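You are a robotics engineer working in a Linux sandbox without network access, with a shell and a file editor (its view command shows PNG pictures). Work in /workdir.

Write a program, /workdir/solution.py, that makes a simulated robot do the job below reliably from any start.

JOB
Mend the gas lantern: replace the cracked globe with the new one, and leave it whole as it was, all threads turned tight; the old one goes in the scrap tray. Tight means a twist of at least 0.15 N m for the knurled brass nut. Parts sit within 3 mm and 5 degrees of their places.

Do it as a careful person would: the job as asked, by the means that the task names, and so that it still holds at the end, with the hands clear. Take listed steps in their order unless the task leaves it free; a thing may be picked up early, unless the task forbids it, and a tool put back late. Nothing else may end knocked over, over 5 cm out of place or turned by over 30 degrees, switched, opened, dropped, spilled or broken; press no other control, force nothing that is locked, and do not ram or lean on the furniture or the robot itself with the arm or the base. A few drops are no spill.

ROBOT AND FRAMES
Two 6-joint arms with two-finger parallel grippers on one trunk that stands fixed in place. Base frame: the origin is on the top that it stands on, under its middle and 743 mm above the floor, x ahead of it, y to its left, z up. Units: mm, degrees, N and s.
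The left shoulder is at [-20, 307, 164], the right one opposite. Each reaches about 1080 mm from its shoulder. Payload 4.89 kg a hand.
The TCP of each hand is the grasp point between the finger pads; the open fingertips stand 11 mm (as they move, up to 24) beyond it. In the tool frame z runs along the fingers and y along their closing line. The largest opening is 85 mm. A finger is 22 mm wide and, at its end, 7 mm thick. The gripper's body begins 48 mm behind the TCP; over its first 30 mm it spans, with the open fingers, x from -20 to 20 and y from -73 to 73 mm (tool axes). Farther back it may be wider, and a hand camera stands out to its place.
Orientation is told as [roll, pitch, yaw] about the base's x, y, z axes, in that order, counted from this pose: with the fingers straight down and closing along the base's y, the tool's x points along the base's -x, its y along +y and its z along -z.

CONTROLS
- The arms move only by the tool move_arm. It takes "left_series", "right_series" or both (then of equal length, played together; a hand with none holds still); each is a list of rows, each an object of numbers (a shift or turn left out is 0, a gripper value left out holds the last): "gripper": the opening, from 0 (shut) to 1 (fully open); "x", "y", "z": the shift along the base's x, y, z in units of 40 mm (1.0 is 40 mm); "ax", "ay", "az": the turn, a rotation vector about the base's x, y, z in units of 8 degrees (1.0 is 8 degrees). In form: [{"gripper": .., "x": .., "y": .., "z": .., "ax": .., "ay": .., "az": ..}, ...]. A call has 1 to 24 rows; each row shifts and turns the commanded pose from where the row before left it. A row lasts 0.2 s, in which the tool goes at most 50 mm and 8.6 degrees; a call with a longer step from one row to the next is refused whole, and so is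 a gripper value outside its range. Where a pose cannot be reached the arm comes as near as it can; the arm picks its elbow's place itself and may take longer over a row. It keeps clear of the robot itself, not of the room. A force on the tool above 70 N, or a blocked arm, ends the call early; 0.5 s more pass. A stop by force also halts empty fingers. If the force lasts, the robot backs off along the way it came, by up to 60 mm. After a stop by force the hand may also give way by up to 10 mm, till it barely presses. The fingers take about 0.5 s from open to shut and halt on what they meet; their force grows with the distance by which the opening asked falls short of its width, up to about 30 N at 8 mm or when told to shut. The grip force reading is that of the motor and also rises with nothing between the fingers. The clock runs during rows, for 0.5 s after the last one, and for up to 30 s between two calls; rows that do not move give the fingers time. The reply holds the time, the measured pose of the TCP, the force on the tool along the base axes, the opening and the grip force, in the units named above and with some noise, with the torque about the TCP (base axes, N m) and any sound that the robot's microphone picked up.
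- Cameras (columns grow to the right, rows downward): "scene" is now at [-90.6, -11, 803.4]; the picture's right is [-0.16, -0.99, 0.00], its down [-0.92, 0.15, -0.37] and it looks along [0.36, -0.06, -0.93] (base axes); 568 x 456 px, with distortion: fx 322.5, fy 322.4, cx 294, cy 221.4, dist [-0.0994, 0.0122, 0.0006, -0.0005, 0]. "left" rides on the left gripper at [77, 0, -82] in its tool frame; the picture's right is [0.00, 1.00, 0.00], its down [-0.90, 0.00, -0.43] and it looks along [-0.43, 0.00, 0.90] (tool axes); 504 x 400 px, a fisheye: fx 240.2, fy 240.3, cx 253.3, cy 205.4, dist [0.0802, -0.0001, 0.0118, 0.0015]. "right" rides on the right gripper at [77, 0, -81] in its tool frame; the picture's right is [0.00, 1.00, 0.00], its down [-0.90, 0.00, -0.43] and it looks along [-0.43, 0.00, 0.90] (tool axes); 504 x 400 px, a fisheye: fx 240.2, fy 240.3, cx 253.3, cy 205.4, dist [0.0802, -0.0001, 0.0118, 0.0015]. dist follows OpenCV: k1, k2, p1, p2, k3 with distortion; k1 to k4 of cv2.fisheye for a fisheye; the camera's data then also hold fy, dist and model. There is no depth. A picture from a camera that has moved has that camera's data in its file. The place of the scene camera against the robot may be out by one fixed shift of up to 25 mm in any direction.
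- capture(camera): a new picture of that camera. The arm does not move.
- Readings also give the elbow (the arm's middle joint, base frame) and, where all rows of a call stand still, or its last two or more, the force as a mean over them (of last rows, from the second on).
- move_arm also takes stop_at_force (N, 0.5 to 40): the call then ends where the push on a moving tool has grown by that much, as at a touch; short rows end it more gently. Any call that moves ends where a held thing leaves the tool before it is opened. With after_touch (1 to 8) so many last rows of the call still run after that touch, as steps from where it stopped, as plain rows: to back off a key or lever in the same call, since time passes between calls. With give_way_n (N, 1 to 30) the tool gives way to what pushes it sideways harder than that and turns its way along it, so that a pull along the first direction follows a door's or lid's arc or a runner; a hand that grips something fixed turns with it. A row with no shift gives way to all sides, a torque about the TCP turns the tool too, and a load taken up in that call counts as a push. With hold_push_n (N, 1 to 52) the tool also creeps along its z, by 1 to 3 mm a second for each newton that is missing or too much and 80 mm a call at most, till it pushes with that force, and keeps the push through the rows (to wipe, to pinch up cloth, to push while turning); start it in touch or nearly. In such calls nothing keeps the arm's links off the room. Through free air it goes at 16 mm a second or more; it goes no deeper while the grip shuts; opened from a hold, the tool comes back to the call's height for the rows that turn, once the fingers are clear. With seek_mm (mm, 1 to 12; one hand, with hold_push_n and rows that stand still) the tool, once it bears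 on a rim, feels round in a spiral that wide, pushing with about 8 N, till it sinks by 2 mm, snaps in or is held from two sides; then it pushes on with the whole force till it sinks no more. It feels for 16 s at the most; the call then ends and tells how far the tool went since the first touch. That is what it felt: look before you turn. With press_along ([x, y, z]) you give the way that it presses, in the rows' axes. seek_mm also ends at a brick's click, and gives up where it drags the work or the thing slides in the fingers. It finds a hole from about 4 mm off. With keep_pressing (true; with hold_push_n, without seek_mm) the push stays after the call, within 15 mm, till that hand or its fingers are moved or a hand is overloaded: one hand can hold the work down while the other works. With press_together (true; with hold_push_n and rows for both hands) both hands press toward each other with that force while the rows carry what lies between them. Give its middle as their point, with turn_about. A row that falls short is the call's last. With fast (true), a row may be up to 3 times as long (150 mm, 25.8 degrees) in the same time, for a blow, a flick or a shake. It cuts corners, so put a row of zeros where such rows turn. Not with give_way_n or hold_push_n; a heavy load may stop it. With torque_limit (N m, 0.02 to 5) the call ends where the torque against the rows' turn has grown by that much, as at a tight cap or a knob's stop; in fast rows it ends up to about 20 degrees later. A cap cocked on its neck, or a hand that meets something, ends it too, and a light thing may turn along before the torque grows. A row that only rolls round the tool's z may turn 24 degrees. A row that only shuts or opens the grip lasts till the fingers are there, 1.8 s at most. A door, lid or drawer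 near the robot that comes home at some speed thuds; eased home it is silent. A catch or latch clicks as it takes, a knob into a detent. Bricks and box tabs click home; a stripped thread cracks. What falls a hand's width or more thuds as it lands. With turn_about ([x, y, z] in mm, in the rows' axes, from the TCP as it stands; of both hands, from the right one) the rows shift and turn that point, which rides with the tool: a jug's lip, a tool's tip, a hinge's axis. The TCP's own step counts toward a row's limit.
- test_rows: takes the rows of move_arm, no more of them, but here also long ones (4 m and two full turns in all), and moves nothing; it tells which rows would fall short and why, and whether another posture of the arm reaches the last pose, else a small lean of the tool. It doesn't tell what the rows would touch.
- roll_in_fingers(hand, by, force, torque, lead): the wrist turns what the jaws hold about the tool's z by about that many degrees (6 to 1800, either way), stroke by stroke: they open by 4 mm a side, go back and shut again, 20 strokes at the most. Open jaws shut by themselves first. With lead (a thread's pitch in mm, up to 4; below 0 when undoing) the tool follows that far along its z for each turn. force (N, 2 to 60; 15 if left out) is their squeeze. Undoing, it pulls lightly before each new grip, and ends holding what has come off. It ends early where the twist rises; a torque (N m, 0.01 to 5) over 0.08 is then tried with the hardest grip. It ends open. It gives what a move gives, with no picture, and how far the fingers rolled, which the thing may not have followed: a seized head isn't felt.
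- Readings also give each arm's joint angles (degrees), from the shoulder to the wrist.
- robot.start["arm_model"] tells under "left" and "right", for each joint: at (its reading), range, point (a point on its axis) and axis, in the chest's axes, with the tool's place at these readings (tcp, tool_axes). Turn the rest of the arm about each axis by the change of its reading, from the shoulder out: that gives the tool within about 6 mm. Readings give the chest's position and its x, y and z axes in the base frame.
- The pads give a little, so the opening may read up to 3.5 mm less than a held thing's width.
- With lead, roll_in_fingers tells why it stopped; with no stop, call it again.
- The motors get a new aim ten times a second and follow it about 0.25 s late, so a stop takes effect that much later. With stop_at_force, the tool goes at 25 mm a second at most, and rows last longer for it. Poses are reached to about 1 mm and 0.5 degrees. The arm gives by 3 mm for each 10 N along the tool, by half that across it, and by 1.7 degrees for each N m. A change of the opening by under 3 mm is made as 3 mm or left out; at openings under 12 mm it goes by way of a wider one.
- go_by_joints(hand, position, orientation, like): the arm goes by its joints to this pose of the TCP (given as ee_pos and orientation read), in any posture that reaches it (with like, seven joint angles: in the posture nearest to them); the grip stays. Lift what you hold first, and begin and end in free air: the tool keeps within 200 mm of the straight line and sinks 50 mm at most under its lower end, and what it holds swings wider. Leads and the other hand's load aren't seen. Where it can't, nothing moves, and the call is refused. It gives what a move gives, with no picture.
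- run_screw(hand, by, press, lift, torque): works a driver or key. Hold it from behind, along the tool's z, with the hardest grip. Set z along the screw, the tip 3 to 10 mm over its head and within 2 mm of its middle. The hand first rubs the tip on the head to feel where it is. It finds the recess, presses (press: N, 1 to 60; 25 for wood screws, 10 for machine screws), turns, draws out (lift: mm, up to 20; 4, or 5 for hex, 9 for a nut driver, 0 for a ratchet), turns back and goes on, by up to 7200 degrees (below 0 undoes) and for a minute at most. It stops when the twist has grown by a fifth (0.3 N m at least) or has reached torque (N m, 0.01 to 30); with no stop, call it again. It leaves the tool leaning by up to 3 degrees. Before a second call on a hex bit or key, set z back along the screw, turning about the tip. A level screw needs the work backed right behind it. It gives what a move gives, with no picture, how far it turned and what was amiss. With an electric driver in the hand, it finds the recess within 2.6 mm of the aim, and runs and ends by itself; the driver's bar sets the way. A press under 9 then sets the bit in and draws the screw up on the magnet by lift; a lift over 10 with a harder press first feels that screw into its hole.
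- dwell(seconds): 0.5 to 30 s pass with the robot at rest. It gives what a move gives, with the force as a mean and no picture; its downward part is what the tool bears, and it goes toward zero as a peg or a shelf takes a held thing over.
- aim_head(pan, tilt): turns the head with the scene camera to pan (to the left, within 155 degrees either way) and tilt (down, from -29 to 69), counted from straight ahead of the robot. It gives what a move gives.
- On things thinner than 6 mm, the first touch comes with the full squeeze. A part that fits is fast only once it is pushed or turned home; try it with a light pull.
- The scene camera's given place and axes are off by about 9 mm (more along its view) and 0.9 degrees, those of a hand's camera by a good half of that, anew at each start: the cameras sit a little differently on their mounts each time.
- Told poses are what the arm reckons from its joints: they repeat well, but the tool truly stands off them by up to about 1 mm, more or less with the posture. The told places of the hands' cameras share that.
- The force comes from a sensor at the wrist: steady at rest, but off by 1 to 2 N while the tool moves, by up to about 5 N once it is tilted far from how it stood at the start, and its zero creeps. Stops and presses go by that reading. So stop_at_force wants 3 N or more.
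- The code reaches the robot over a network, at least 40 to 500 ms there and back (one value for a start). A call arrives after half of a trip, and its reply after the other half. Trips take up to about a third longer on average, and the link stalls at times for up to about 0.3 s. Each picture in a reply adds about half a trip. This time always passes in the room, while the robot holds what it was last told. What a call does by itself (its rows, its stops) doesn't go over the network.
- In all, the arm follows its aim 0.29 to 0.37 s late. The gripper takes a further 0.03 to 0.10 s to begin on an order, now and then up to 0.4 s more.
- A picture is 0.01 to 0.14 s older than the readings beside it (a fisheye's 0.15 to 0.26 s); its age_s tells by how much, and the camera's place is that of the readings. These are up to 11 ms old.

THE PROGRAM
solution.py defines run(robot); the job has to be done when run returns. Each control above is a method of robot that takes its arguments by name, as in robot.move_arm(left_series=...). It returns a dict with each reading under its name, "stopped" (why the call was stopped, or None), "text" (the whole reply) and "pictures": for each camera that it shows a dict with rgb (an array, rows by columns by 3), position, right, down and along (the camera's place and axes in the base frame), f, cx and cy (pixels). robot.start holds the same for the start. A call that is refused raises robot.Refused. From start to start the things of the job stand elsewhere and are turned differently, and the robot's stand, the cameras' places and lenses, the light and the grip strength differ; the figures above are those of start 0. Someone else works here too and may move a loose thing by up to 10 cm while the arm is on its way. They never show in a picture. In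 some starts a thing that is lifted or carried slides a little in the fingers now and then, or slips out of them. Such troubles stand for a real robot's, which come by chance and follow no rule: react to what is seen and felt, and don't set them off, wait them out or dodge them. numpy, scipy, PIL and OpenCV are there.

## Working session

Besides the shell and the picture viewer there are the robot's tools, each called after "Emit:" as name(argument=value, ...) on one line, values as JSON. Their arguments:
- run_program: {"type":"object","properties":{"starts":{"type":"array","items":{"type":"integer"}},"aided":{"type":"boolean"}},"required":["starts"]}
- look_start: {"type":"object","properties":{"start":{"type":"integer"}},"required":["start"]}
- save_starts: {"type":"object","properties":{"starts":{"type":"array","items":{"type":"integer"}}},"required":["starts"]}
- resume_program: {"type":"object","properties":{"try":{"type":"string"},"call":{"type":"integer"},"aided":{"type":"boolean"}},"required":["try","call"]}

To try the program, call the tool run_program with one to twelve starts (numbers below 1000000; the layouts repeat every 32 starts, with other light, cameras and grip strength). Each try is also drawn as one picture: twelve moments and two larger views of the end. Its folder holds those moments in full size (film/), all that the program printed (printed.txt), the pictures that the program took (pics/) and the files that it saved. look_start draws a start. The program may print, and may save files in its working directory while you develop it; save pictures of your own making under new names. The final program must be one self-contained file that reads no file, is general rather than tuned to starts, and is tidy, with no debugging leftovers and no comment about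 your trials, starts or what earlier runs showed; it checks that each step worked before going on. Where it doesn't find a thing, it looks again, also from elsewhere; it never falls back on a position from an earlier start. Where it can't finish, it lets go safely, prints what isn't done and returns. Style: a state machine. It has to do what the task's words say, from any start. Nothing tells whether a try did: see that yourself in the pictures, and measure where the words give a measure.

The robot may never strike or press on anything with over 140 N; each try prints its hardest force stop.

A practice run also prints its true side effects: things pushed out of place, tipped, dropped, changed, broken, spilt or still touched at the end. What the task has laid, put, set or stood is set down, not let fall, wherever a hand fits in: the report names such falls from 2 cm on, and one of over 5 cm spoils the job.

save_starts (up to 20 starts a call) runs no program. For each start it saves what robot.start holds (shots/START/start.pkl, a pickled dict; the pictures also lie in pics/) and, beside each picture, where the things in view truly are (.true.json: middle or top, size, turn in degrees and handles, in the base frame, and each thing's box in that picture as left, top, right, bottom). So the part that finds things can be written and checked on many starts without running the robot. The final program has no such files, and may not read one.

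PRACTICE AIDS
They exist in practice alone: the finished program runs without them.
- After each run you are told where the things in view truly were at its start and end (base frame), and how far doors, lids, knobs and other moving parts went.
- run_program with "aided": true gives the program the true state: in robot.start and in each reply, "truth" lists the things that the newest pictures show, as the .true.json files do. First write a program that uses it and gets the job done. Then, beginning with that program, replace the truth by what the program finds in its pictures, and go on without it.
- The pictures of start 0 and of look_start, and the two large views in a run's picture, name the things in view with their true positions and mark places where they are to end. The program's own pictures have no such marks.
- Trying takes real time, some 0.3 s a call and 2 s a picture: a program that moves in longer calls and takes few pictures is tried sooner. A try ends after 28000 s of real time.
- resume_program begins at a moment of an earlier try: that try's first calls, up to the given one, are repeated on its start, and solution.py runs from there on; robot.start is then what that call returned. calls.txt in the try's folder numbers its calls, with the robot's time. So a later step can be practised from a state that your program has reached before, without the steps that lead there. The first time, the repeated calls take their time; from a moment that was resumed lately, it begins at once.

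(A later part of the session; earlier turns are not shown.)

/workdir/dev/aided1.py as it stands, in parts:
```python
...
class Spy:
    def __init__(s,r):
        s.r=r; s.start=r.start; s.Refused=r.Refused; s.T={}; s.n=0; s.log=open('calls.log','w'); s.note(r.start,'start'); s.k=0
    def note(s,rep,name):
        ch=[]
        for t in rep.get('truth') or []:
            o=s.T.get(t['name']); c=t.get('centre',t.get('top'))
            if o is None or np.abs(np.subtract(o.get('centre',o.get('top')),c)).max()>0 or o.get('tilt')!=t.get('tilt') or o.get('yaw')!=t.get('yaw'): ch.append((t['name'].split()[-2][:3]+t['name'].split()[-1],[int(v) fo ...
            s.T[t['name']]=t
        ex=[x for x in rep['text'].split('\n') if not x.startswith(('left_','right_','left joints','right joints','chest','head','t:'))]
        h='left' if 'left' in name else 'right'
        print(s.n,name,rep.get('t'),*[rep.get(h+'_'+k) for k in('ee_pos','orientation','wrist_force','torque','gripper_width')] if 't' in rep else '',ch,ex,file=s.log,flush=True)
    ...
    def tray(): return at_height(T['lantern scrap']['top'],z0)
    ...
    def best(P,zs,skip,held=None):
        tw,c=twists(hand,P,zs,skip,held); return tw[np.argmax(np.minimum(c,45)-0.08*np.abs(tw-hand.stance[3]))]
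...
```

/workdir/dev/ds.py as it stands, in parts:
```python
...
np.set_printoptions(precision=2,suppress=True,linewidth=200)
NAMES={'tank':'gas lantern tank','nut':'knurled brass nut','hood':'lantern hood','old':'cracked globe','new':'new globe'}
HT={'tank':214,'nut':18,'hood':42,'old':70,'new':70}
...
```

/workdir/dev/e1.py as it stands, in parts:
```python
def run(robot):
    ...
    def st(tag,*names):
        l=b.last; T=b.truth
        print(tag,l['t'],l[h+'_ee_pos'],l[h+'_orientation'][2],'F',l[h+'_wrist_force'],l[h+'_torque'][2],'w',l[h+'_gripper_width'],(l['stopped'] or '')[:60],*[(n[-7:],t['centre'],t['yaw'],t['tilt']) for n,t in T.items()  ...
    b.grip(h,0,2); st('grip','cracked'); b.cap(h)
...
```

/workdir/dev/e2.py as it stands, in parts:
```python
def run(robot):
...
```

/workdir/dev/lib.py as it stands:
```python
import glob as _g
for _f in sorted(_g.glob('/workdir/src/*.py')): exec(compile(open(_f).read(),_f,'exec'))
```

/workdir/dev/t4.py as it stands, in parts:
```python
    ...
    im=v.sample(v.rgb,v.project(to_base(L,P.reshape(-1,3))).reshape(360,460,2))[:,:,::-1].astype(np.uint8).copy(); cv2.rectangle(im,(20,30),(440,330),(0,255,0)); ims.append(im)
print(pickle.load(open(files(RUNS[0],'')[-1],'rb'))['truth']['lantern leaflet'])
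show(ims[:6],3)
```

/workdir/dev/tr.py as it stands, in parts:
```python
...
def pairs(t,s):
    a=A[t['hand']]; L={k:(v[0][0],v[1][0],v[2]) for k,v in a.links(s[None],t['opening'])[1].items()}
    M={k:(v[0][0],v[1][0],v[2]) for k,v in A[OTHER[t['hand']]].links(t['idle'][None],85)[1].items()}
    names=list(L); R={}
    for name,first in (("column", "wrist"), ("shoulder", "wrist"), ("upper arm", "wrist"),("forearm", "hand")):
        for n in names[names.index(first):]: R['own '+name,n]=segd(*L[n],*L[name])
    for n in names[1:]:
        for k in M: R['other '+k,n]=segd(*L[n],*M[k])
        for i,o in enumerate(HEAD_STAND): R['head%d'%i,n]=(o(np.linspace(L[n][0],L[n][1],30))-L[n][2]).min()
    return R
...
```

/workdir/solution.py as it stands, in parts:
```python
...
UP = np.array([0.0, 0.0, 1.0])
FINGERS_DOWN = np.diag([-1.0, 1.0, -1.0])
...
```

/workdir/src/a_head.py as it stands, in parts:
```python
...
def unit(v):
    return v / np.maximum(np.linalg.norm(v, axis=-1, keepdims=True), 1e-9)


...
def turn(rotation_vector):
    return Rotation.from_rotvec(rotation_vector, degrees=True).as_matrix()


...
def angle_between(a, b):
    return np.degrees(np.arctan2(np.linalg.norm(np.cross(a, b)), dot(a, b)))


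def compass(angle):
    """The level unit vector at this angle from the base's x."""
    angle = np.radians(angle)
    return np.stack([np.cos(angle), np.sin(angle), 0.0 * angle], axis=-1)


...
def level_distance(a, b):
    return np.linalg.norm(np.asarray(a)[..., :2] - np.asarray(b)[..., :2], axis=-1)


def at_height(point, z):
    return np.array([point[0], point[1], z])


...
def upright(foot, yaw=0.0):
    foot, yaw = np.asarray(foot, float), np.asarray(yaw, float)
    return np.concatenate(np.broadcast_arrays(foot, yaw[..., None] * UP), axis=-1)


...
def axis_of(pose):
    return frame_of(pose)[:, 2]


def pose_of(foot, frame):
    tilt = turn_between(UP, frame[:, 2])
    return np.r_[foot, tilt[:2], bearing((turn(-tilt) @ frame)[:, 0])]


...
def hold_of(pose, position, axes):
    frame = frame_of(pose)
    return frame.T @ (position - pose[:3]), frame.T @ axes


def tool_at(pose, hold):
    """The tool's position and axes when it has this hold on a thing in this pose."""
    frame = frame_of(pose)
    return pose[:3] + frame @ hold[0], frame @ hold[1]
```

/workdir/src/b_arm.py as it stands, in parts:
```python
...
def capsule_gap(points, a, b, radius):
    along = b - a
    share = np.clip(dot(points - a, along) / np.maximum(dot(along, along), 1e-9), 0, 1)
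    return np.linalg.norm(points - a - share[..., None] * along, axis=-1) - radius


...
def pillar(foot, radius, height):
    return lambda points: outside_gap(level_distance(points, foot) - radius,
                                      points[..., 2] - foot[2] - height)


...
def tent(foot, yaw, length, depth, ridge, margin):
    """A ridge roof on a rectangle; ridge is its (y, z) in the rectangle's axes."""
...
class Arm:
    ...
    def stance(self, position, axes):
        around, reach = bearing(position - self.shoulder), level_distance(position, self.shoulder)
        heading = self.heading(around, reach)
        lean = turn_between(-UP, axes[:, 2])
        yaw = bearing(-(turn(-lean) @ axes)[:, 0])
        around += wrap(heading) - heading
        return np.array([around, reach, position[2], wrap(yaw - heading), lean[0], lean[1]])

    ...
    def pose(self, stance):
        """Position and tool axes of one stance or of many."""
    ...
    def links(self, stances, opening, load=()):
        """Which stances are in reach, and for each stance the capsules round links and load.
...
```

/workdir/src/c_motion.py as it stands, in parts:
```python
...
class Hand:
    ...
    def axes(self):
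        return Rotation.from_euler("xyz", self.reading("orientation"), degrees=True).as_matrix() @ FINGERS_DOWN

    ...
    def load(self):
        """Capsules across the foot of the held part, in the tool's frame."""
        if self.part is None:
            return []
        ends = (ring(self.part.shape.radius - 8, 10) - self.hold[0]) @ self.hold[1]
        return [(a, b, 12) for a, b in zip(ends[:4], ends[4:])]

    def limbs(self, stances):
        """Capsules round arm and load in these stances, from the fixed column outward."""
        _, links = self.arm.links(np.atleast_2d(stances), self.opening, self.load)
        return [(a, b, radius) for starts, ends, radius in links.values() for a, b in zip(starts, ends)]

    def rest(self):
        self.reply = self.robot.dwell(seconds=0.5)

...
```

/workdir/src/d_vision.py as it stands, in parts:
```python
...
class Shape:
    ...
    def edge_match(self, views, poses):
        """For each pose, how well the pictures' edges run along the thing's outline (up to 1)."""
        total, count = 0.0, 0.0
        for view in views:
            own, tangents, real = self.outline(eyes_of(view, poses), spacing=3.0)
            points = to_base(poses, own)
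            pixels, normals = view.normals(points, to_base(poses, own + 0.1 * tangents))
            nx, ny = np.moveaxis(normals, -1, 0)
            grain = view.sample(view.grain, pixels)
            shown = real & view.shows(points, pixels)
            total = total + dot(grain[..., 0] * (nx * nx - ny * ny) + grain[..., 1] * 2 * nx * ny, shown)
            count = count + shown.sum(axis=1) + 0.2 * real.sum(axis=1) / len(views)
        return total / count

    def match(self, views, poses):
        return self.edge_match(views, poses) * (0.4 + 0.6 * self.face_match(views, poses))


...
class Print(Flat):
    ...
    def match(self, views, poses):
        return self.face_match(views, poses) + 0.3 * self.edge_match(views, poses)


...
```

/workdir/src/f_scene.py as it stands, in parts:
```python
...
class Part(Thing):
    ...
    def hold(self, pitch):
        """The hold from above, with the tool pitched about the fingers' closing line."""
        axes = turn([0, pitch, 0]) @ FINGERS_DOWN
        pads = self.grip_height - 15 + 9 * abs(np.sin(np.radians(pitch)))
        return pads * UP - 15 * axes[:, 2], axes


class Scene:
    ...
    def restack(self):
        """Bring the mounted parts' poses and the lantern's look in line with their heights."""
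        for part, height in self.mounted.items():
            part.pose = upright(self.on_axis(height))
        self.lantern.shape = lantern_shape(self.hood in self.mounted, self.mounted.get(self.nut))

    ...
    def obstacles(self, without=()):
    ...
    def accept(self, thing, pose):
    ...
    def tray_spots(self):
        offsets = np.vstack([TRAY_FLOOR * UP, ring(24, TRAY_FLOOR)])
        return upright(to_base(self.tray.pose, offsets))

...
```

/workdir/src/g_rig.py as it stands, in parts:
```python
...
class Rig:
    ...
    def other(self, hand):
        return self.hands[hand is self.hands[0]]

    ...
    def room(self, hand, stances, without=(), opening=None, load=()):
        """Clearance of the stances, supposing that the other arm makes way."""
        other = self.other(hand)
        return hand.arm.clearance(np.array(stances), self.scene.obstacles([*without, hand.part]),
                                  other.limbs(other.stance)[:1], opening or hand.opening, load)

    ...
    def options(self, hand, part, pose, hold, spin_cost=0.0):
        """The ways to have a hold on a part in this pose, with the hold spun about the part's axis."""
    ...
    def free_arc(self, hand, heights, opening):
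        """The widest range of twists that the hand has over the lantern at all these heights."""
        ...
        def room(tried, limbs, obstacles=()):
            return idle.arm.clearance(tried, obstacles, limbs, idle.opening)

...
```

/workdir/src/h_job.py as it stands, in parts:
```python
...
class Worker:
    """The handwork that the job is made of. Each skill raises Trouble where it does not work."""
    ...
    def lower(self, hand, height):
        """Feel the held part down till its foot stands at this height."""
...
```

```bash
            raise Trouble(f"the {thing.name} has moved")
        return thing.top - before

    def plan_grasp(self, part, goals):
        """Options of one hand, made ready for it, to take a part so that it can be put at one of the goals."""
        options = []
        for hand, pitch in itertools.product(self.rig.hands, (0, 15, -15, 30, -30)):
            ends = [option.cost for goal in goals[:5] for option in self.rig.options(hand, part, goal, part.hold(pitch))]
            for option in self.rig.options(hand, part, part.pose, part.hold(pitch)) if ends else []:
                option.cost += min(ends) + (16 + 0.4 * abs(pitch) if pitch else 0) + (0 if hand.calibrated else 12)
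                options.append(option)
        if not options:
            raise Trouble(f"no hand can take the {part.name} to its place")
        hand = min(options, key=lambda option: option.cost).hand
        if not hand.calibrated:
            self.calibrate([hand])
            hand.calibrated = True
        return [option for option in options if option.hand is hand]

    def reach(self, part, options):
        """Bring the open fingers down round a part, looking before and after."""
        hand = options[0].hand
        hand.grip(part.opening)
        hold = self.rig.go(options).hold
        self.confirm(part, self.rig.look(hand), 10)
        position, axes = tool_at(part.pose, hold)
        hand.move(at_height(position, hand.aim[2]), axes)
        if hand.feel(position):
            raise Trouble(f"the fingers met something on their way to the {part.name}")
        self.confirm(part, self.rig.look(hand), 5)
        hand.move(at_height(tool_at(part.pose, hold)[0], position[2]))
        hand.settle()
        return hand

    def lift(self, hand, part):
        """Lift the clamped part into free air, unless more than its own weight comes with it."""
        start = hand.aim
        hand.note_hold(part)
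        hand.play(hand.line(start + 10 * UP, shift=3.0) + pause(3))
        if hand.force[2] < -5.5:
            hand.part = None
            hand.move(start, shift=3.0)
            raise Trouble(f"the {part.name} does not come free")
        self.scene.mounted.pop(part, None)
        self.scene.restack()
        self.check_grip(hand)
        hand.rise()
        self.measure_hold(hand, self.rig.look(hand))

    def check_grip(self, hand):
        if not hand.spans(hand.part):
            raise Trouble(f"the {hand.part.name} has slipped out of the fingers")

    def measure_hold(self, hand, view, freedom=None):
        """See how the part sits in the fingers."""
        self.check_grip(hand)
        part = hand.part
        pose, score = part.fit([view], part.pose, 3, 3, range(-15, 7, 3), freedom)
        if score >= part.scores[0]:
            part.pose = pose
            hand.note_hold(part)

    def lower(self, hand, height):
        """Feel the held part down till its foot stands at this height."""
        for _ in range(3):
            left = hand.held_pose[2] - height
            if not (left > 8 and hand.feel(hand.aim - (left - 6) * UP)):
                if not hand.feel(hand.aim - (hand.held_pose[2] - height + 7) * UP, shift=2.0):
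                    raise Trouble(f"the {hand.part.name} found nothing to stand on")
            self.check_grip(hand)
            if hand.held_pose[2] > height + 2:
                self.measure_hold(hand, self.rig.look(hand, tare=False), freedom=(3, 0, 0))
            if hand.held_pose[2] <= height + 2.5:
                return
            hand.play(pause(6), hold_push_n=7, press_along=[0, 0, -1])
        raise Trouble(f"the {hand.part.name} does not go down into its place")

    def put(self, hand, goals, support):
        """Stand the held part at one of the goals, which are on the support, or on the table without one."""
        scene, part = self.scene, hand.part
        spin_cost = 0.2 if part is scene.hood and support is scene.lantern else 0.0
        options = []
        for rank, goal in enumerate(goals):
            for option in self.rig.options(hand, part, goal, hand.hold, spin_cost):
                option.cost += 5 * np.sqrt(rank)
                options.append(option)
        foot = self.rig.go(options).pose[:3]
        view = self.rig.look(hand)
        self.measure_hold(hand, view)
        if support:
            foot = foot + self.confirm(support, view, 10)
        position, axes = tool_at(upright(foot, part.pose[5]), hand.hold)
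        hand.move(at_height(position, hand.aim[2]), axes)
        hand.settle()
        self.lower(hand, foot[2])
        part.pose = upright(foot, part.pose[5])
        scene.lose(part)
        hand.let_go(part.opening)
        hand.rise()
        view = self.rig.look(hand)
        self.confirm(part, view, np.inf)
        if support:
            self.confirm(support, view, np.inf)

    def transfer(self, part, goals, support=None):
        hand = self.rig.active
        if hand.part is not part:
            hand = self.reach(part, self.plan_grasp(part, goals))
            hand.clamp(part)
            self.lift(hand, part)
        self.put(hand, goals, support)

    def set_aside(self, part):
        self.transfer(part, self.scene.table_spots(part, [hand.arm.shoulder for hand in self.rig.hands]))

    def reach_nut(self, undoing):
        """Bring a hand round the nut, at the start of its stroke; returns the hand and the stroke's twists."""
        scene, nut = self.scene, self.scene.nut
        height, lift = scene.mounted[nut] + nut.grip_height, scene.lift_at(nut.pose)
        hands = [hand for hand in self.rig.hands if hand.calibrated]
        _, hand, *arc = self.arcs_over_lantern(hands, (height, height + lift), nut.opening)[0]
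        first, last = (hand.arm.stance_at(scene.on_axis(height), twist) for twist in (arc if undoing else arc[::-1]))
        hold = hold_of(nut.pose, *hand.arm.pose(first))
        self.reach(nut, [Option(0, hand, [raised(first, lift), first, last, raised(last, lift)], hold=hold)])
        return hand, first[3], last[3]

    def regrip_nut(self, hand, twist):
        """Let go of the nut, roll back to this twist and take the nut again."""
        nut = self.scene.nut
        hand.let_go(nut.width + 12)
        rise = nut.pose[2] + nut.grip_height - hand.aim[2]
        hand.play(hand.roll(twist - hand.stance[3], rise=rise) + pause(3))
        hand.tare()
        hand.clamp(nut)

    def note_turn(self, angle):
        scene = self.scene
        scene.mount(scene.nut, np.clip(scene.mounted[scene.nut] + angle / 360 * THREAD_PITCH, NUT_TIGHT, NUT_LOOSE))

    def unscrew(self):
        """Turn the nut till a light pull lifts it. Each stroke presses down, so that the lantern stands firm."""
        nut = self.scene.nut
        hand, first, last = self.reach_nut(undoing=True)
        stroke = last - first
        hand.clamp(nut)
        hand.play(pause(4) + hand.roll(60, step=10), hold_push_n=15)
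        for _ in range(int(MOST_TURNING / stroke)):
            self.regrip_nut(hand, first)
            hand.play([row(-2 * UP)] + hand.roll(stroke, rise=stroke / 360 * THREAD_PITCH)
                      + [row(), row(3.2 * UP)] + pause(2))
            self.note_turn(stroke)
            if hand.force[2] > -2:
                hand.play([row(1.5 * UP)] + pause(2))
            if hand.force[2] > -2:
                nut.pose = upright(hand.position - nut.grip_height * UP)
                self.lift(hand, nut)
                return
        raise Trouble("the nut does not come off its thread")

    def screw_down(self):
        """Run the nut down its thread and draw it tight; returns the torque that it took."""
        scene, nut = self.scene, self.scene.nut
        hand, first, last = self.reach_nut(undoing=False)
        for _ in range(int(MOST_TURNING / (first - last))):
            self.regrip_nut(hand, first)
            step = 22 if scene.mounted[nut] > NUT_TIGHT + 2 else 9
            ran_free = hand.play(pause(2) + hand.roll(last - first, step), hold_push_n=8, torque_limit=0.12)
            self.note_turn(hand.stance[3] - first)
            torque = 0.0 if ran_free else self.draw_tight(hand, first)
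            if torque > TIGHT_TORQUE:
                scene.mount(nut, NUT_TIGHT)
                hand.let_go(nut.opening)
                hand.rise()
                return torque
        raise Trouble("the nut does not get tight")

    def draw_tight(self, hand, twist):
        """Turn on in small steps under a firm push; returns the torque that two readings reached."""
        self.regrip_nut(hand, min(twist, hand.stance[3] + 60))
        hand.play([row(-4.2 * UP)])
        torques = [0.0, 0.0]
        while len(torques) < 17 and torques[-2] <= TIGHT_TORQUE:
            hand.play(hand.roll(-4))
            torques = sorted(torques + [hand.torque])
        return torques[-2]

    def back_off(self):
        """After a setback: let go of what is not held, and rise into free air."""
        hand, part = self.rig.active, self.rig.active.part
        hand.rest()
        if part and not hand.spans(part):
            part.pose = upright(at_height(hand.held_pose, self.scene.table), part.pose[5])
            self.scene.lose(part)
            hand.let_go(part.opening)
        elif not part and hand.clamped:
            hand.let_go(hand.clamped.opening)
        hand.rise()


# ------------------------------------------------------------ state machine

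class State(Enum):
    LOOK_ROUND = "find the lantern"
    CALIBRATE = "measure the lantern's place and height"
    FIND_THINGS = "find the scrap tray and the new globe"
    UNSCREW = "unscrew the nut"
    NUT_ASIDE = "set the nut aside"
    HOOD_ASIDE = "set the hood aside"
    SCRAP_GLOBE = "put the cracked globe in the scrap tray"
    FIT_GLOBE = "fit the new globe"
    FIT_HOOD = "put the hood back"
    FIT_NUT = "put the nut back"
    TIGHTEN = "tighten the nut"
    INSPECT = "check the finished work"
    WITHDRAW = "take the hands clear"
    RECOVER = "get over a setback"
    GIVE_UP = "let go safely"
    DONE = "done"


class Job:
    """The state machine. Each state has a method of its name, which returns the next state."""

    MOST_SETBACKS = 7

    def __init__(self, robot):
        self.errors = (Trouble, robot.Refused)
        self.worker = Worker(robot)
        self.scene, self.rig = self.worker.scene, self.worker.rig
        self.step = State.LOOK_ROUND
        self.setbacks = dict.fromkeys(State, 0)
        self.may_redo = True

    def run(self):
        state = self.step
        while state is not State.DONE:
            if state not in (State.RECOVER, State.GIVE_UP):
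                self.step = state
            self.rig.variety = 10.0 * max(self.setbacks[self.step] - 1, 0)
            try:
                state = getattr(self, state.name.lower())()
            except self.errors as trouble:
                print(f"Setback in trying to {self.step.value}: {trouble}.")
                self.setbacks[self.step] += 1
                state = State.RECOVER if self.setbacks[self.step] <= self.MOST_SETBACKS else State.GIVE_UP

    def look_round(self):
        scene = self.scene
        scene.overview = [view for hand in self.rig.hands for view in self.worker.glance_round(hand)]
        found = scene.spot_lantern(scene.overview)
        scene.spot_leaflet(scene.overview, margin=20)
        if not found:
            self.worker.hunt(scene.lantern)
        return State.CALIBRATE

    def calibrate(self):
        scene = self.scene
        hand, views = self.worker.calibrate(self.rig.hands)
        self.worker.touch_nut(hand)
        scene.fit_mount(views)
        hand.calibrated = True
        scene.overview = [view for view in scene.overview if view.mount is hand.mount] + views
        scene.spot_leaflet(scene.overview, margin=5)
        return State.FIND_THINGS

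    def find_things(self):
        scene = self.scene
        for thing in (scene.tray, scene.new_globe):
            if thing.pose is None and not scene.locate(thing, scene.overview, anywhere=True):
                self.worker.hunt(thing)
        self.worker.plan_grasp(scene.old_globe, scene.tray_spots())
        self.worker.plan_grasp(scene.new_globe, scene.seat_of(scene.new_globe))
        return State.UNSCREW

    def unscrew(self):
        if self.scene.nut in self.scene.mounted:
            self.worker.unscrew()
        return State.NUT_ASIDE

    def nut_aside(self):
        self._take_off(self.scene.nut)
        return State.HOOD_ASIDE

    def hood_aside(self):
        self._take_off(self.scene.hood)
        return State.SCRAP_GLOBE

    def scrap_globe(self):
        scene, globe = self.scene, self.scene.old_globe
        if self.rig.active.part is globe or not scene.in_tray(globe):
            self.worker.transfer(globe, scene.tray_spots(), scene.tray)
        if not scene.in_tray(globe):
            raise Trouble("the cracked globe is not in the tray")
        return State.FIT_GLOBE

    def fit_globe(self):
        self._fit(self.scene.new_globe)
        return State.FIT_HOOD

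    def fit_hood(self):
        self._fit(self.scene.hood)
        return State.FIT_NUT

    def fit_nut(self):
        self._fit(self.scene.nut)
        return State.TIGHTEN

    def tighten(self):
        scene = self.scene
        torque = self.worker.screw_down()
        pose, _ = scene.fit_on_lantern(scene.nut, [self.rig.look(self.rig.active)])
        gap = pose[2] - scene.table - NUT_TIGHT
        print(f"The nut took {torque:.2f} N m and is {abs(gap):.1f} mm from its first height.")
        return State.INSPECT if gap < 2.5 else self._redo(State.UNSCREW)

    def inspect(self):
        scene = self.scene
        for thing in (scene.lantern, scene.tray, scene.old_globe):
            self.worker.hunt(thing)
        return State.WITHDRAW if scene.in_tray(scene.old_globe) else self._redo(State.SCRAP_GLOBE)

    def withdraw(self):
        for hand in self.rig.hands:
            if hand.aim[2] < self.scene.table + 340:
                self.rig.slip_past(hand, raised(hand.stance, self.scene.table + 400 - hand.aim[2]))
        print("The lantern is mended and the cracked globe is in the scrap tray.")
        return State.DONE

    def recover(self):
        self.worker.back_off()
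        for thing in self.scene.things:
            if thing.lost:
                self.worker.hunt(thing)
        return self.step

    def give_up(self):
        for action in (self.worker.back_off, self._set_down, self.worker.back_off):
            try:
                action()
            except self.errors as trouble:
                print(f"Setback in letting go: {trouble}.")
        steps = list(State)
        undone = steps[steps.index(self.step):steps.index(State.WITHDRAW)] or [self.step]
        print("Not done: " + "; ".join(step.value for step in undone) + ".")
        return State.DONE

    def _take_off(self, part):
        if part in self.scene.mounted or self.rig.active.part is part:
            self.worker.set_aside(part)

    def _fit(self, part):
        if not self.scene.is_seated(part):
            self.worker.transfer(part, self.scene.seat_of(part), self.scene.lantern)
        if not self.scene.is_seated(part):
            raise Trouble(f"the {part.name} does not sit in its place")

    def _redo(self, state):
        """Go back to an earlier state, but only once."""
        may_redo, self.may_redo = self.may_redo, False
        return state if may_redo else State.GIVE_UP

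    def _set_down(self):
        """Stand a held part on a free place, or failing that on whatever is under it."""
        hand = self.rig.active
        try:
            if hand.part:
                self.worker.set_aside(hand.part)
        finally:
            if hand.part:
                hand.feel(hand.aim - (hand.held_pose[2] - self.scene.table) * UP)
                hand.let_go(hand.part.opening)


def run(robot):
    Job(robot).run()
EOF
cat > dev/ed.py <<'EOF'
def sub(path, old, new):
    path='/workdir/src/'+path+'.py'
    s=open(path).read(); assert s.count(old)==1, (path, old, s.count(old)); open(path,'w').write(s.replace(old,new))
def cut(path, start, end, new=''):
    path='/workdir/src/'+path+'.py'
    s=open(path).read(); i=s.index(start); j=len(s) if end is None else s.index(end,i); open(path,'w').write(s[:i]+new+s[j:]); return s[i:j]
EOF
cd dev && python - <<'EOF'
from ed import *
cut('c_motion','    def rest(self):','    def play(','''    def rest(self):
        self.reply = self.robot.dwell(seconds=0.5)

    def tare(self):
        self.force_zero, self.torque_zero = self.reading("wrist_force"), self.reading("torque")[2]

''')
sub('c_motion','''        self.mount, self.calibrated = np.zeros(6), False
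        self.part = self.hold = None''','''        self.mount, self.calibrated = np.zeros(6), False
        self.clamped = self.part = self.hold = None''')
sub('c_motion','''        self.grip(part.width - 14)
''','''        self.grip(part.width - 14)
        self.clamped = part
''')
sub('c_motion','''        self.part = self.hold = None
        if self.opening''','''        self.clamped = self.part = self.hold = None
        if self.opening''')
sub('c_motion','''    """One arm with its gripper: readings, and moves that keep track of the commanded pose."""''','''    """One arm with its gripper: readings, and moves that keep track of the commanded pose (the aim).

    clamped is the part that the fingers are shut on, part the one that moves with them.
    """''')
sub('g_rig','''    def look(self, hand):''','''    def look(self, hand, tare=True):''')
sub('g_rig','''        hand.rest()
''','''        hand.rest()
        if tare:
            hand.tare()
''')
sub('d_vision','''def gripper_boxes(''','''def fingertip_depth(opening):
    return 24.6 - 13.6 * (opening / FULL_OPENING) ** 2


def gripper_boxes(''')
sub('d_vision','tip, inner = 24.6 - 13.6 * (opening / FULL_OPENING) ** 2, opening / 2','tip, inner = fingertip_depth(opening), opening / 2')
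sub('e_things','THREAD_PITCH = 1.0\n','THREAD_PITCH, MOST_TURNING, TIGHT_TORQUE = 1.0, 11 * 360.0, 0.25\n')
sub('f_scene','''    def tray_spots(self):''','''    def seat_of(self, part):
        return [upright(self.on_axis(part.seat))]

    def tray_spots(self):''')
EOF
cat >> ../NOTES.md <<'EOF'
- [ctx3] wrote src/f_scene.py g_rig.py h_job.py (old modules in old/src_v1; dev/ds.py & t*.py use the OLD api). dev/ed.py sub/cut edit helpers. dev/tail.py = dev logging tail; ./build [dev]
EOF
```

```text
(no output)
```

```bash
cd /workdir/dev && cat > lay.py <<'EOF'
from lib import *
import pickle,json,glob,sys,time
np.set_printoptions(precision=1,suppress=True,linewidth=200)
LEAF={0:(-201,-227,111),1:(-213,-164,103),2:(-247,-97,78),3:(-248,68,83),4:(-172,26,98),5:(-245,16,79),6:(461,103,-65),7:(234,297,52),8:(-247,-126,65),9:(-215,-181,80),10:(-190,-109,78),11:(453,-9,-82),12:(-180,-140,91),13:(-200,139,74),14:(-175,-21,100),15:(-251,84,95),16:(-206,117,100),20:(173,-260,130),27:(-234,-62,85)}
def truth(n):
    T={}
    for k in (n,n+32):
        for f in glob.glob(f'/workdir/shots/{k}/pics/*.true.json'):
            for t in json.load(open(f))['things']: T.setdefault(t['name'],t)
    for f in glob.glob(f'/workdir/runs/0[01][019]_start{n}/v01[01]*pkl')[:1]:
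        for k,t in pickle.load(open(f,'rb'))['truth'].items(): T.setdefault(k,t)
    return T
class Fake:
    class Refused(Exception): pass
    def __init__(s,n): s.start=pickle.load(open(f'/workdir/shots/{n}/start.pkl','rb'))
def setup(n,robot=None):
    T=truth(n); w=Worker(robot or Fake(n)); sc=w.scene
    z0=sc.table=T['gas lantern tank']['foot_top_z'][0]
    sc.lantern.pose=upright(at_height(T['gas lantern tank']['centre'],z0)); sc.restack()
    if 'lantern scrap' in T: sc.tray.pose=upright(at_height(T['lantern scrap']['top'],z0),T['lantern scrap']['yaw'])
    if 'new globe' in T: sc.new_globe.pose=upright(np.array(T['new globe']['centre'])-35*UP)
    if n in LEAF: sc.leaflet=tent(at_height(LEAF[n],z0),LEAF[n][2],420,193,(53,264),5)
    return w
if __name__=='__main__':
  for n in range(32):
    try: w=setup(n)
    except KeyError as e: print(n,'no',e); continue
    sc=w.scene; out='%2d L%s'%(n,sc.lantern.pose[:2].astype(int))
    for h in w.rig.hands:
        out+=' | %4d %4d %3d'%w.rig.free_arc(h,(230,275,400),85)
        for p in (sc.old_globe.pose,None if sc.tray.pose is None else sc.tray_spots()[0],sc.new_globe.pose):
            part=sc.new_globe if p is sc.new_globe.pose else sc.old_globe
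            out+='   ? ' if p is None else ' %2d/%2d'%(len(w.rig.options(h,part,p,part.hold(0))),sum(len(w.rig.options(h,part,p,part.hold(q))) for q in (15,-15,30,-30)))
    print(out)
EOF
python lay.py
```

```text
 0 L[ 156 -101] | -160  160 121 23/89 23/72  5/21 | -160  160  17 23/53  0/12  0/ 6
 1 L[151 -11] | -160  160 100 23/91 20/51 23/81 | -160  160  13 23/62  0/32 18/48
 2 L[151 -64] | -160  160 110 23/92  4/36 22/69 | -160  160 109 22/88 19/74  7/39
 3 L[213 -37] | -160  160  77 23/92 23/53 22/69 | -160  160 140 23/92 23/73 17/44
 4 L[149 -59] | -160  160  84 23/92 18/50 18/61 | -160  160  95 23/90 23/89  0/32
 5 L[190  44] | -160  160  90 22/88  0/22 13/46 | -160  160 123 23/92 18/45  0/24
 6 L[178 -46] | -160  160 121 23/92  7/18 16/43 | -160  160  77 22/88  0/12 23/63
 7 L[342 -23] | -160  160  78 23/92 23/49 23/92 | -160  160 140 22/88 23/83 23/66
 8 L[ 111 -108] | -160  160  86 22/79 23/77  6/20 | -160  160  96 23/89 23/78  0/11
 9 L[ 236 -138] | -160  160 140 23/92 22/78  0/ 8 | -160  160  78 23/91 23/83  0/ 0
10 L[240 -92] | -160  160  92 23/92  0/32 20/67 | -160  160  91 23/91 19/77  6/28
11 L[144  27] | -160  160  96 23/90 18/43  5/36 | -160  160  77 23/90  0/22 22/59
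12 L[162  39] | -160  160 109 23/91 18/43 23/87 | -160  160  18 23/92 22/71 23/57
13 L[193 -82] |    0    0   0  0/14 22/60  0/ 0 | -160  160  99 23/92 23/92  0/14
14 L[170  39] | -160  160 110 22/88  2/33 18/67 | -160  160  59 23/92 18/60  2/32
15 L[220 -19] | -160  160 113 22/88 22/58 18/62 | -160  160 132 22/89 23/79  0/28
16 L[157 -25] | -160  160  76 23/92  4/35 22/65 | -160  160 106 23/92 21/71  6/39
17 L[155 -52] | -160  160 107 23/92  0/32 23/79 | -160  160 107 22/89 18/73 18/51
18 L[155 -87] | -160  160 115 23/92 23/54 23/74 | -160  160 116 22/88 22/82 23/55
19 L[179  11] | -160  160 119 23/91 18/44 23/89 | -160  160 119 23/92 22/69 23/60
20 L[274 -24] | -160  160 111 23/92 16/41 23/84 | -160  160  54 23/92 23/76  0/ 8
21 L[189 -41] | -160  160 125 23/92 23/81 21/63 | -160  160 125 22/88 23/85  6/38
22 L[184  51] | -160  160 112 22/88  0/30 18/74 | -160  160 121 23/92 18/63  0/29
23 L[202  45] | -160  160 137 23/91  9/40 16/64 | -160  160 120 23/92 22/65  0/27
24 L[188  16] | -160  160  96 22/88  0/23 23/87 | -160  160 120 23/92 17/52 22/60
25 L[147 -85] | -160  160 112 22/86 22/58 22/64 | -160  160 115 22/88 22/76 13/40
26 L[203 -11] | -160  160  98 22/88  0/22 17/61 | -160  160 130 22/88 18/54  0/27
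27 L[  55 -137] | -160  160  47 23/69 22/80 19/59 | -160  160  75 23/77 23/92  4/35
28 L[258 -78] | -160  160 140 22/88 23/54 22/80 | -160  160 140 23/90 23/85 22/45
29 L[205  -5] | -160  160 136 22/88 21/51 11/35 | -160  160 109 22/88 22/74  0/20
30 L[ 212 -107] | -160  160 124 23/92 18/45 15/36 | -160  160 129 23/92 22/79  0/21
31 L[179 113] | -160  160 137 23/92 16/43 23/78 | -160  160 136 23/92 23/66 17/42
```

```bash
cd /workdir/dev && cat > lay2.py <<'EOF'
from lay import *
import collections
def pairs(hand,other,st,op):
    ok,L=hand.arm.links(st[None],op); out=[]
    names=list(L)
    col=other.limbs(other.stance)[0]
    for k,(a,b,r) in list(L.items())[1:]:
        P=np.linspace(a[0],b[0],20)
        out.append(((capsule_gap(P,*col)-r).min(),k,'Ocol'))
        for name,first in (("column", "wrist"), ("shoulder", "wrist"), ("upper arm", "wrist"), ("forearm", "hand")):
            if names.index(k)>=names.index(first):
                A,B,R=L[name]; out.append(((capsule_gap(P,A[0],B[0],R)-r).min(),k,name))
    return ok[0],sorted(out)
if __name__=='__main__':
  w=setup(0); H={h.name:h for h in w.rig.hands}; best={}
  for f in glob.glob('/workdir/runs/01[01]*/v*.pkl'):
    if not any(t in f for t in('at_','near_','hover')): continue
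    d=pickle.load(open(f,'rb')); h=H[d['hand']]
    for g,a,b in pairs(h,w.rig.other(h),h.arm.stance(d['position'],d['axes']),d['opening'])[1]:
        if g<best.get((a,b),(45,))[0]: best[a,b]=(round(g),f[18:])
  for k,v in best.items(): print(k,v)
  for n in (9,13):
    w=setup(n); sc=w.scene; print(n,sc.new_globe.pose)
    for h in w.rig.hands:
      for pitch in (0,15,-15,30,-30):
        R=[]
        for spin in range(0,360,15):
            st=h.arm.stance(*tool_at(upright(sc.new_globe.pose[:3],spin),sc.new_globe.hold(pitch))); ok,p=pairs(h,w.rig.other(h),st,82)
            if ok: R.append((round(p[0][0]),p[0][1:],round(st[3]),round(w.rig.room(h,[st],[sc.new_globe])[0])))
        print(' ',h.name,pitch,sorted(R)[::-1][:2])
EOF
python lay2.py; cat ../runs/011_start9/printed.txt ../runs/011_start13/printed.txt | cut -c1-300; cat tr.py
```

```text
('camera', 'Ocol') (37, 'start8/v039_hover_hood.pkl')
('wrist', 'column') (40, 'start11/v033_at_new.pkl')
('hand', 'Ocol') (28, 'start9/v032_hover_new.pkl')
('wrist link', 'upper arm') (39, 'start2/v047_at_nut.pkl')
('wrist link', 'shoulder') (44, 'start2/v047_at_nut.pkl')
('knuckles', 'Ocol') (35, 'start9/v032_hover_new.pkl')
('thumb', 'Ocol') (44, 'start9/v032_hover_new.pkl')
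9 [ 157. -331.   -2.    0.    0.    0.]
  left 0 [(25, ('knuckles', 'Ocol'), -33, -29), (25, ('hand', 'Ocol'), -48, -28)]
  left 15 [(19, ('knuckles', 'Ocol'), 57, -45), (11, ('camera', 'Ocol'), 162, -69)]
  left -15 [(52, ('hand', 'Ocol'), -63, 41), (51, ('hand', 'Ocol'), -78, 52)]
  left 30 [(30, ('finger', 'Ocol'), 162, -15), (29, ('camera', 'Ocol'), 72, -15)]
  left -30 [(63, ('thumb', 'Ocol'), -63, 12), (56, ('finger', 'Ocol'), -78, 28)]
  right 0 []
  right 15 [(-7, ('knuckles', 'shoulder'), 115, -126), (-10, ('camera', 'shoulder'), 99, -133)]
  right -15 [(-1, ('knuckles', 'shoulder'), -110, -107), (-2, ('knuckles', 'shoulder'), -96, -108)]
  right 30 [(27, ('knuckles', 'shoulder'), 124, -22), (27, ('camera', 'column'), 107, -20)]
  right -30 [(40, ('knuckles', 'shoulder'), -103, 17), (39, ('knuckles', 'shoulder'), -117, 13)]
13 [ 157. -292.    0.    0.    0.    0.]
  left 0 [(53, ('hand', 'Ocol'), -33, -12), (53, ('hand', 'Ocol'), -48, -12)]
  left 15 [(43, ('camera', 'Ocol'), 71, -14), (38, ('knuckles', 'Ocol'), -168, -10)]
  left -15 [(79, ('hand', 'forearm'), -49, -14), (78, ('hand', 'forearm'), -64, -14)]
  left 30 [(57, ('camera', 'Ocol'), 161, -17), (57, ('camera', 'Ocol'), 86, -12)]
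  left -30 [(76, ('thumb', 'Ocol'), -34, -14), (75, ('hand', 'forearm'), -49, -13)]
  right 0 [(-15, ('hand', 'shoulder'), 169, -146), (-15, ('hand', 'shoulder'), 154, -146)]
  right 15 [(24, ('knuckles', 'shoulder'), 91, -32), (21, ('camera', 'shoulder'), 76, -38)]
  right -15 [(36, ('knuckles', 'shoulder'), -148, 6), (35, ('knuckles', 'shoulder'), -133, 3)]
  right 30 [(55, ('camera', 'column'), 74, 36), (52, ('camera', 'forearm'), 89, 37)]
  right -30 [(71, ('knuckles', 'shoulder'), -120, 28), (71, ('knuckles', 'shoulder'), -135, 56)]
off after 8 124.4
{'name': 'new globe', 'centre': [157.0, -331.0, 33.0], 'size': [58.0, 57.0, 70.0], 'yaw': -7.0, 'tilt': 0, 'foot_top_z': [-2.0, 68.0]}
TROUBLE lost new
TROUBLE the left hand did not get where it was sent
from lib import *
import pickle,re,collections,glob
B=[]; why=collections.Counter()
def segd(a,b,r,c,d,s):
    P=np.linspace(a,b,30); return (capsule_gap(P,c,d,s)-r).min()
for f in glob.glob('/workdir/runs/012_*/tests.pkl'):
    D=pickle.load(open(f,'rb')); A={h:Arm(D['model'][h],D['chest']) for h in HANDS}
    for t in D['out']:
        m=re.search(r'\(row (\d+): ([^;]*); short by ([\d.]+) mm and ([\d.]+)',t['text'])
        if not m: why['ok']+=1; B.append((t,'ok',t['way'][-1])); continue
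        k=int(m[1]); why[m[2],k>4]+=1
        if k<4: continue
        s=t['way'][k].copy(); s[2]+=float(m[3]); B.append((t,m[2],s))
def pairs(t,s):
    a=A[t['hand']]; L={k:(v[0][0],v[1][0],v[2]) for k,v in a.links(s[None],t['opening'])[1].items()}
    M={k:(v[0][0],v[1][0],v[2]) for k,v in A[OTHER[t['hand']]].links(t['idle'][None],85)[1].items()}
    names=list(L); R={}
    for name,first in (("column", "wrist"), ("shoulder", "wrist"), ("upper arm", "wrist"),("forearm", "hand")):
        for n in names[names.index(first):]: R['own '+name,n]=segd(*L[n],*L[name])
    for n in names[1:]:
        for k in M: R['other '+k,n]=segd(*L[n],*M[k])
        for i,o in enumerate(HEAD_STAND): R['head%d'%i,n]=(o(np.linspace(L[n][0],L[n][1],30))-L[n][2]).min()
    return R
if __name__=='__main__':
    print(why)
    G=collections.defaultdict(list)
    for t,w,s in B:
        R=pairs(t,s); k=min(R,key=R.get); G[w[-14:],k].append(R[k])
    for k in sorted(G):
        if len(G[k])>2: print(k,len(G[k]),np.percentile(G[k],[0,10,50,90,100]).round())
```

```bash
cd /workdir/dev && cat > fake.py <<'EOF'
from lay import *
class Sim(Fake):
    def __init__(s,n,seed=None):
        super().__init__(n); s.st={h:dict(p=np.array(s.start[h+'_ee_pos']),a=FINGERS_DOWN.copy(),w=85.) for h in('left','right')}; s.t=0; s.held=None; s.nut=202.; s.log=[]; s.rng=None if seed is None else np.random.default_rng(seed); s.parks=0
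    def reply(s,stopped=None,f=0,tq=0):
        r={'stopped':stopped,'t':s.t}
        for h,d in s.st.items():
            r.update({h+'_ee_pos':d['p'].copy(),h+'_orientation':Rotation.from_matrix(d['a']@FINGERS_DOWN).as_euler('xyz',degrees=True),h+'_gripper_width':d['w'],h+'_wrist_force':[0,0,f],h+'_torque':[0,0,tq]})
        return r
    def dwell(s,seconds): s.t+=seconds; return s.reply()
    def test_rows(s,**k):
        assert 1<=len(list(k.values())[0])<=24; return {}
    def move_arm(s,stop_at_force=None,torque_limit=None,**k):
        h='left' if 'left_series' in k else 'right'; d=s.st[h]; sc=s.sc; s.t+=.8
        for r in k[h+'_series']:
            s.t+=.2; v=np.array([r[c] for c in 'xyz'])*40; w=np.array([r['a'+c] for c in 'xyz'])*8
            assert np.linalg.norm(v)<=50 and np.linalg.norm(w)<=(24 if abs(unit(w)@d['a'][:,2])>.999 else 8.6),(v,w)
            p=d['p']+v; a=turn(w)@d['a']
            if 'gripper' in r:
                s.held=None; d['w']=r['gripper']*85
                for part in sc.parts:
                    if np.linalg.norm(s.T[part][:3]+part.grip_height*UP-p)<14 and d['w']<part.width and d['w']>0: d['w']=part.width; s.held=(h,part,hold_of(s.T[part],p,a))
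            d['p'],d['a']=p,a
            if s.held and s.held[0]==h:
                _,part,hold=s.held
                if part is sc.nut and level_distance(p,s.T[sc.lantern])<3 and abs(w[2])>3 and s.T[part][2]<s.z0+210:
                    s.nut=np.clip(s.nut+w[2]/360,201.9,208)
                    if s.nut<202 and torque_limit: return s.reply('torque')
                if part is sc.nut and s.nut<208: s.T[part][2]=s.z0+s.nut; continue
                F=a@hold[1].T; P=s.T[part]=pose_of(p-F@hold[0],F)
                floor=s.z0+(part.seat if level_distance(P,s.T[sc.lantern])<5 else 4 if level_distance(P,s.T[sc.tray])<45 else 0)
                if P[2]<floor:
                    if stop_at_force: d['p'][2]+=floor-P[2]
                    P[2]=floor
                    if stop_at_force: return s.reply('touch')
            elif stop_at_force and d['w']==0 and p[2]<s.z0+244.7: p[2]=s.z0+244.7; return s.reply('touch')
        return s.reply(f=-5*(s.nut<208 and bool(s.held)),tq=.3*(s.nut<202 and bool(s.held)))
class V:
    mount=None; colours={'wood':0}
    def shows(s,p): return np.ones(p.shape[:-1])
    def sample(s,*a): return 1
    def project(s,p): return 0
def trial(n,seed=None):
    R=Sim(n,seed); ref=setup(n).scene; job=Job(R); sc=R.sc=job.scene; R.z0=ref.table; rig=job.rig
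    R.T={a:b.pose.copy() for a,b in zip(sc.things,ref.things)}; moved=set()
    def look(hand,tare=True):
        hand.rest(); R.t+=.5
        if hand.part: hand.part.pose=hand.held_pose
        return V()
    def locate(t,views,anywhere=False):
        if R.rng and t not in moved and t in(sc.nut,sc.hood,sc.new_globe,sc.tray) and job.step.name.startswith(('FIT','SCRAP')) and R.T[t][2]<50:
            moved.add(t); r=90 if t is sc.tray else t.shape.radius
            for _ in range(50):
                p=R.T[t][:3]+R.rng.uniform(50,100)*compass(R.rng.uniform(0,360))
                if min(o(p) for o in sc.obstacles([t])+[pillar(h.arm.shoulder,85,0) for h in rig.hands])>r+3: R.T[t][:3]=p; R.log.append(f'mv-{t.name[:3]}{p[:2].astype(int)}'); break
        sc.accept(t,R.T[t].copy()); return True
    rig.look=look; sc.locate=locate; sc.spot_lantern=sc.fit_mount=lambda v:locate(sc.lantern,v)
    def leaf(v,margin):
        if n in LEAF: sc.leaflet=tent(at_height(LEAF[n],R.z0),LEAF[n][2],420,193,(53,264),margin)
    sc.spot_leaflet=leaf
    for p in sc.parts: p.fit=lambda *a,p=p,**k:(R.T[p].copy(),1)
    f=job.worker.lift
    def lift(hand,part): R.log.append('%s:%s%d'%(part.name[:3],hand.name[0],round(angle_between(hand.axes[:,2],-UP)))); f(hand,part)
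    job.worker.lift=lift; g=rig.slip_past
    def slip(h,st): ok=g(h,st); R.log.append(h.name[0].upper() if ok else 'x'); return ok
    rig.slip_past=slip
    import builtins,lib; lib.print=lambda m:R.log.append('['+m+']') if not m.startswith('The ') and 'has moved' not in m else None
    t=time.time(); job.run(); print(n,seed,'%ds cpu%d'%(R.t,time.time()-t),'yaw%d'%R.T[sc.hood][5],' '.join(R.log)[:420],flush=True)
if __name__=='__main__':
    for a in sys.argv[2:]: trial(int(a),None if sys.argv[1]=='-' else int(sys.argv[1])*100+int(a))
EOF
export OMP_NUM_THREADS=1 OPENBLAS_NUM_THREADS=1; python fake.py - 0 9 13
```

```text
0 None 464s cpu33 yaw0 L L L L R R R R R nut:l0 x x x x x x x x x R hoo:l0 cra:l0 new:l0 R hoo:l0 nut:l0 L
9 None 460s cpu11 yaw0 L L L L R R R R nut:l0 x x R hoo:l0 cra:l0 new:l15 hoo:l0 nut:l0 L
13 None 461s cpu72 yaw0 L L L L R R R R nut:r0 hoo:r0 cra:r0 x x x x x x x x x x x x L new:r30 hoo:r0 x x x x x x x x x x x x x x x x x x x L nut:r0 R
```

```bash
cd /workdir && cat > dev/tail.py <<'EOF'


import pickle, time
NAMES={'lantern':'gas lantern tank','nut':'knurled brass nut','hood':'lantern hood','cracked globe':'cracked globe','new globe':'new globe','scrap tray':'lantern scrap'}
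HT={'lantern':214,'nut':18,'hood':42,'cracked globe':70,'new globe':70,'scrap tray':8}
np.set_printoptions(precision=1,suppress=True,linewidth=200)
class Spy:
    def __init__(s,r):
        s.r=r; s.start=r.start; s.Refused=r.Refused; s.T={}; s.n=0; s.log=open('calls.log','w'); s.t=0; s.note(r.start,'start'); s.k=0
    def say(s,*a): print('#',s.n,*a,file=s.log,flush=True)
    def note(s,rep,name):
        ch=[]; s.t=rep.get('t',s.t)
        for t in rep.get('truth') or []:
            o=s.T.get(t['name']); c=t.get('centre',t.get('top'))
            if o is None or np.abs(np.subtract(o.get('centre',o.get('top')),c)).max()>0 or o.get('tilt')!=t.get('tilt') or o.get('yaw')!=t.get('yaw'): ch.append((t['name'].split()[-2][:3]+t['name'].split()[-1],[int(v) for v in c],t.get('yaw'),t.get('tilt')))
            s.T[t['name']]=t
        ex=[x for x in rep['text'].split('\n') if not x.startswith(('left_','right_','left joints','right joints','chest','head','t:'))]
        h='left' if 'left' in name else 'right'
        print(s.n,name,rep.get('t'),*[rep.get(h+'_'+k) for k in('ee_pos','orientation','wrist_force','torque','gripper_width')] if 'move' in name else '',ch,ex,file=s.log,flush=True)
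    def __getattr__(s,name):
        def f(**kw):
            rep=getattr(s.r,name)(**kw); s.n+=1; s.note(rep,name+' '+' '.join(k if 'series' in k else f'{k}={v}' for k,v in kw.items()))
            if name=='capture': s.pic=rep['pictures'][kw['camera']]
            return rep
        return f
def spy_on(obj,name,after=None,before=None):
    f=getattr(obj,name)
    def g(*a,**k):
        if before: before(*a,**k)
        r=f(*a,**k)
        if after: after(r,*a,**k)
        return r
    setattr(obj,name,g)
def extra(job,R): pass
def run(robot):
    R=Spy(robot); job=Job(R); sc=job.scene; t0=time.time()
    def err(thing,pose):
        t=R.T.get(NAMES[thing.name])
        return pose[:3] if t is None else pose[:3]+HT[thing.name]/2*axis_of(pose)-t.get('centre',t.get('top'))
    def saved(v,hand,**k):
        pickle.dump(dict(pic=R.pic,hand=hand.name,position=hand.position,axes=hand.axes,opening=hand.opening,truth=dict(R.T),tag=job.step.name,mount=hand.mount.copy(),free=v.free_depth.astype(np.float16),table=sc.table,poses={t.name:t.pose for t in sc.things},mounted={p.name:h for p,h in sc.mounted.items()},held=hand.part and hand.part.name),open(f'v{R.n:03d}_{job.step.name}.pkl','wb'))
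    spy_on(job.rig,'look',saved)
    for t in sc.things:
        spy_on(t,'fit',lambda r,views,centre,radius,*a,t=t,**k:R.say('FIT',job.step.name,t.name.replace(' ','_'),'r%d'%radius,'v%d'%len(views),'%.2f'%r[1],*err(t,r[0]).round(1),'tilt %.1f'%np.hypot(*r[0][3:5]),R.T.get(NAMES[t.name],{}).get('tilt')))
    spy_on(sc,'spot_lantern',lambda r,v:R.say('SPOT',r,r and err(sc.lantern,sc.lantern.pose)))
    spy_on(sc,'fit_mount',lambda r,v:R.say('MOUNT',v[0].mount,err(sc.lantern,sc.lantern.pose),'table %.1f'%sc.table,*['%.2f'%sc.lantern.shape.match([x],sc.lantern.pose[None])[0] for x in v]))
    G=globals(); old_tent=tent
    def tent2(*a): R.say('LEAF',a[0],round(a[1]),R.T.get('lantern leaflet',{}).get('centre')); return old_tent(*a)
    G['tent']=tent2
    spy_on(job.rig,'travel',lambda r,h,st,*a:R.say('TRAVEL',h.name,r,st[0]))
    spy_on(job.rig,'slip_past',lambda r,h,st:r and R.say('SLIP',h.name,r,st))
    used=[]
    spy_on(job.worker,'lift',before=lambda h,p:used.append('%s%d'%(h.name[0],round(angle_between(h.axes[:,2],-UP)))))
    for s in list(State)[:-1]: spy_on(job,s.name.lower(),before=lambda s=s:R.say('STATE',s.name,R.t))
    extra(job,R)
    job.run(); print(*used,'%ds'%R.t)
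EOF
cat > build <<'EOF'
#!/bin/bash
cd /workdir; cat src/*.py > solution.py
for x in "$@"; do cat dev/$x.py >> solution.py; done
python -c "import ast;ast.parse(open('solution.py').read())" && wc -l solution.py
EOF
chmod +x build; ./build tail
cd dev; export OMP_NUM_THREADS=1 OPENBLAS_NUM_THREADS=1; nohup python fake.py - $(seq 0 31) > ../tmp/fake0.txt 2>&1 &
```

```text
1791 solution.py
```

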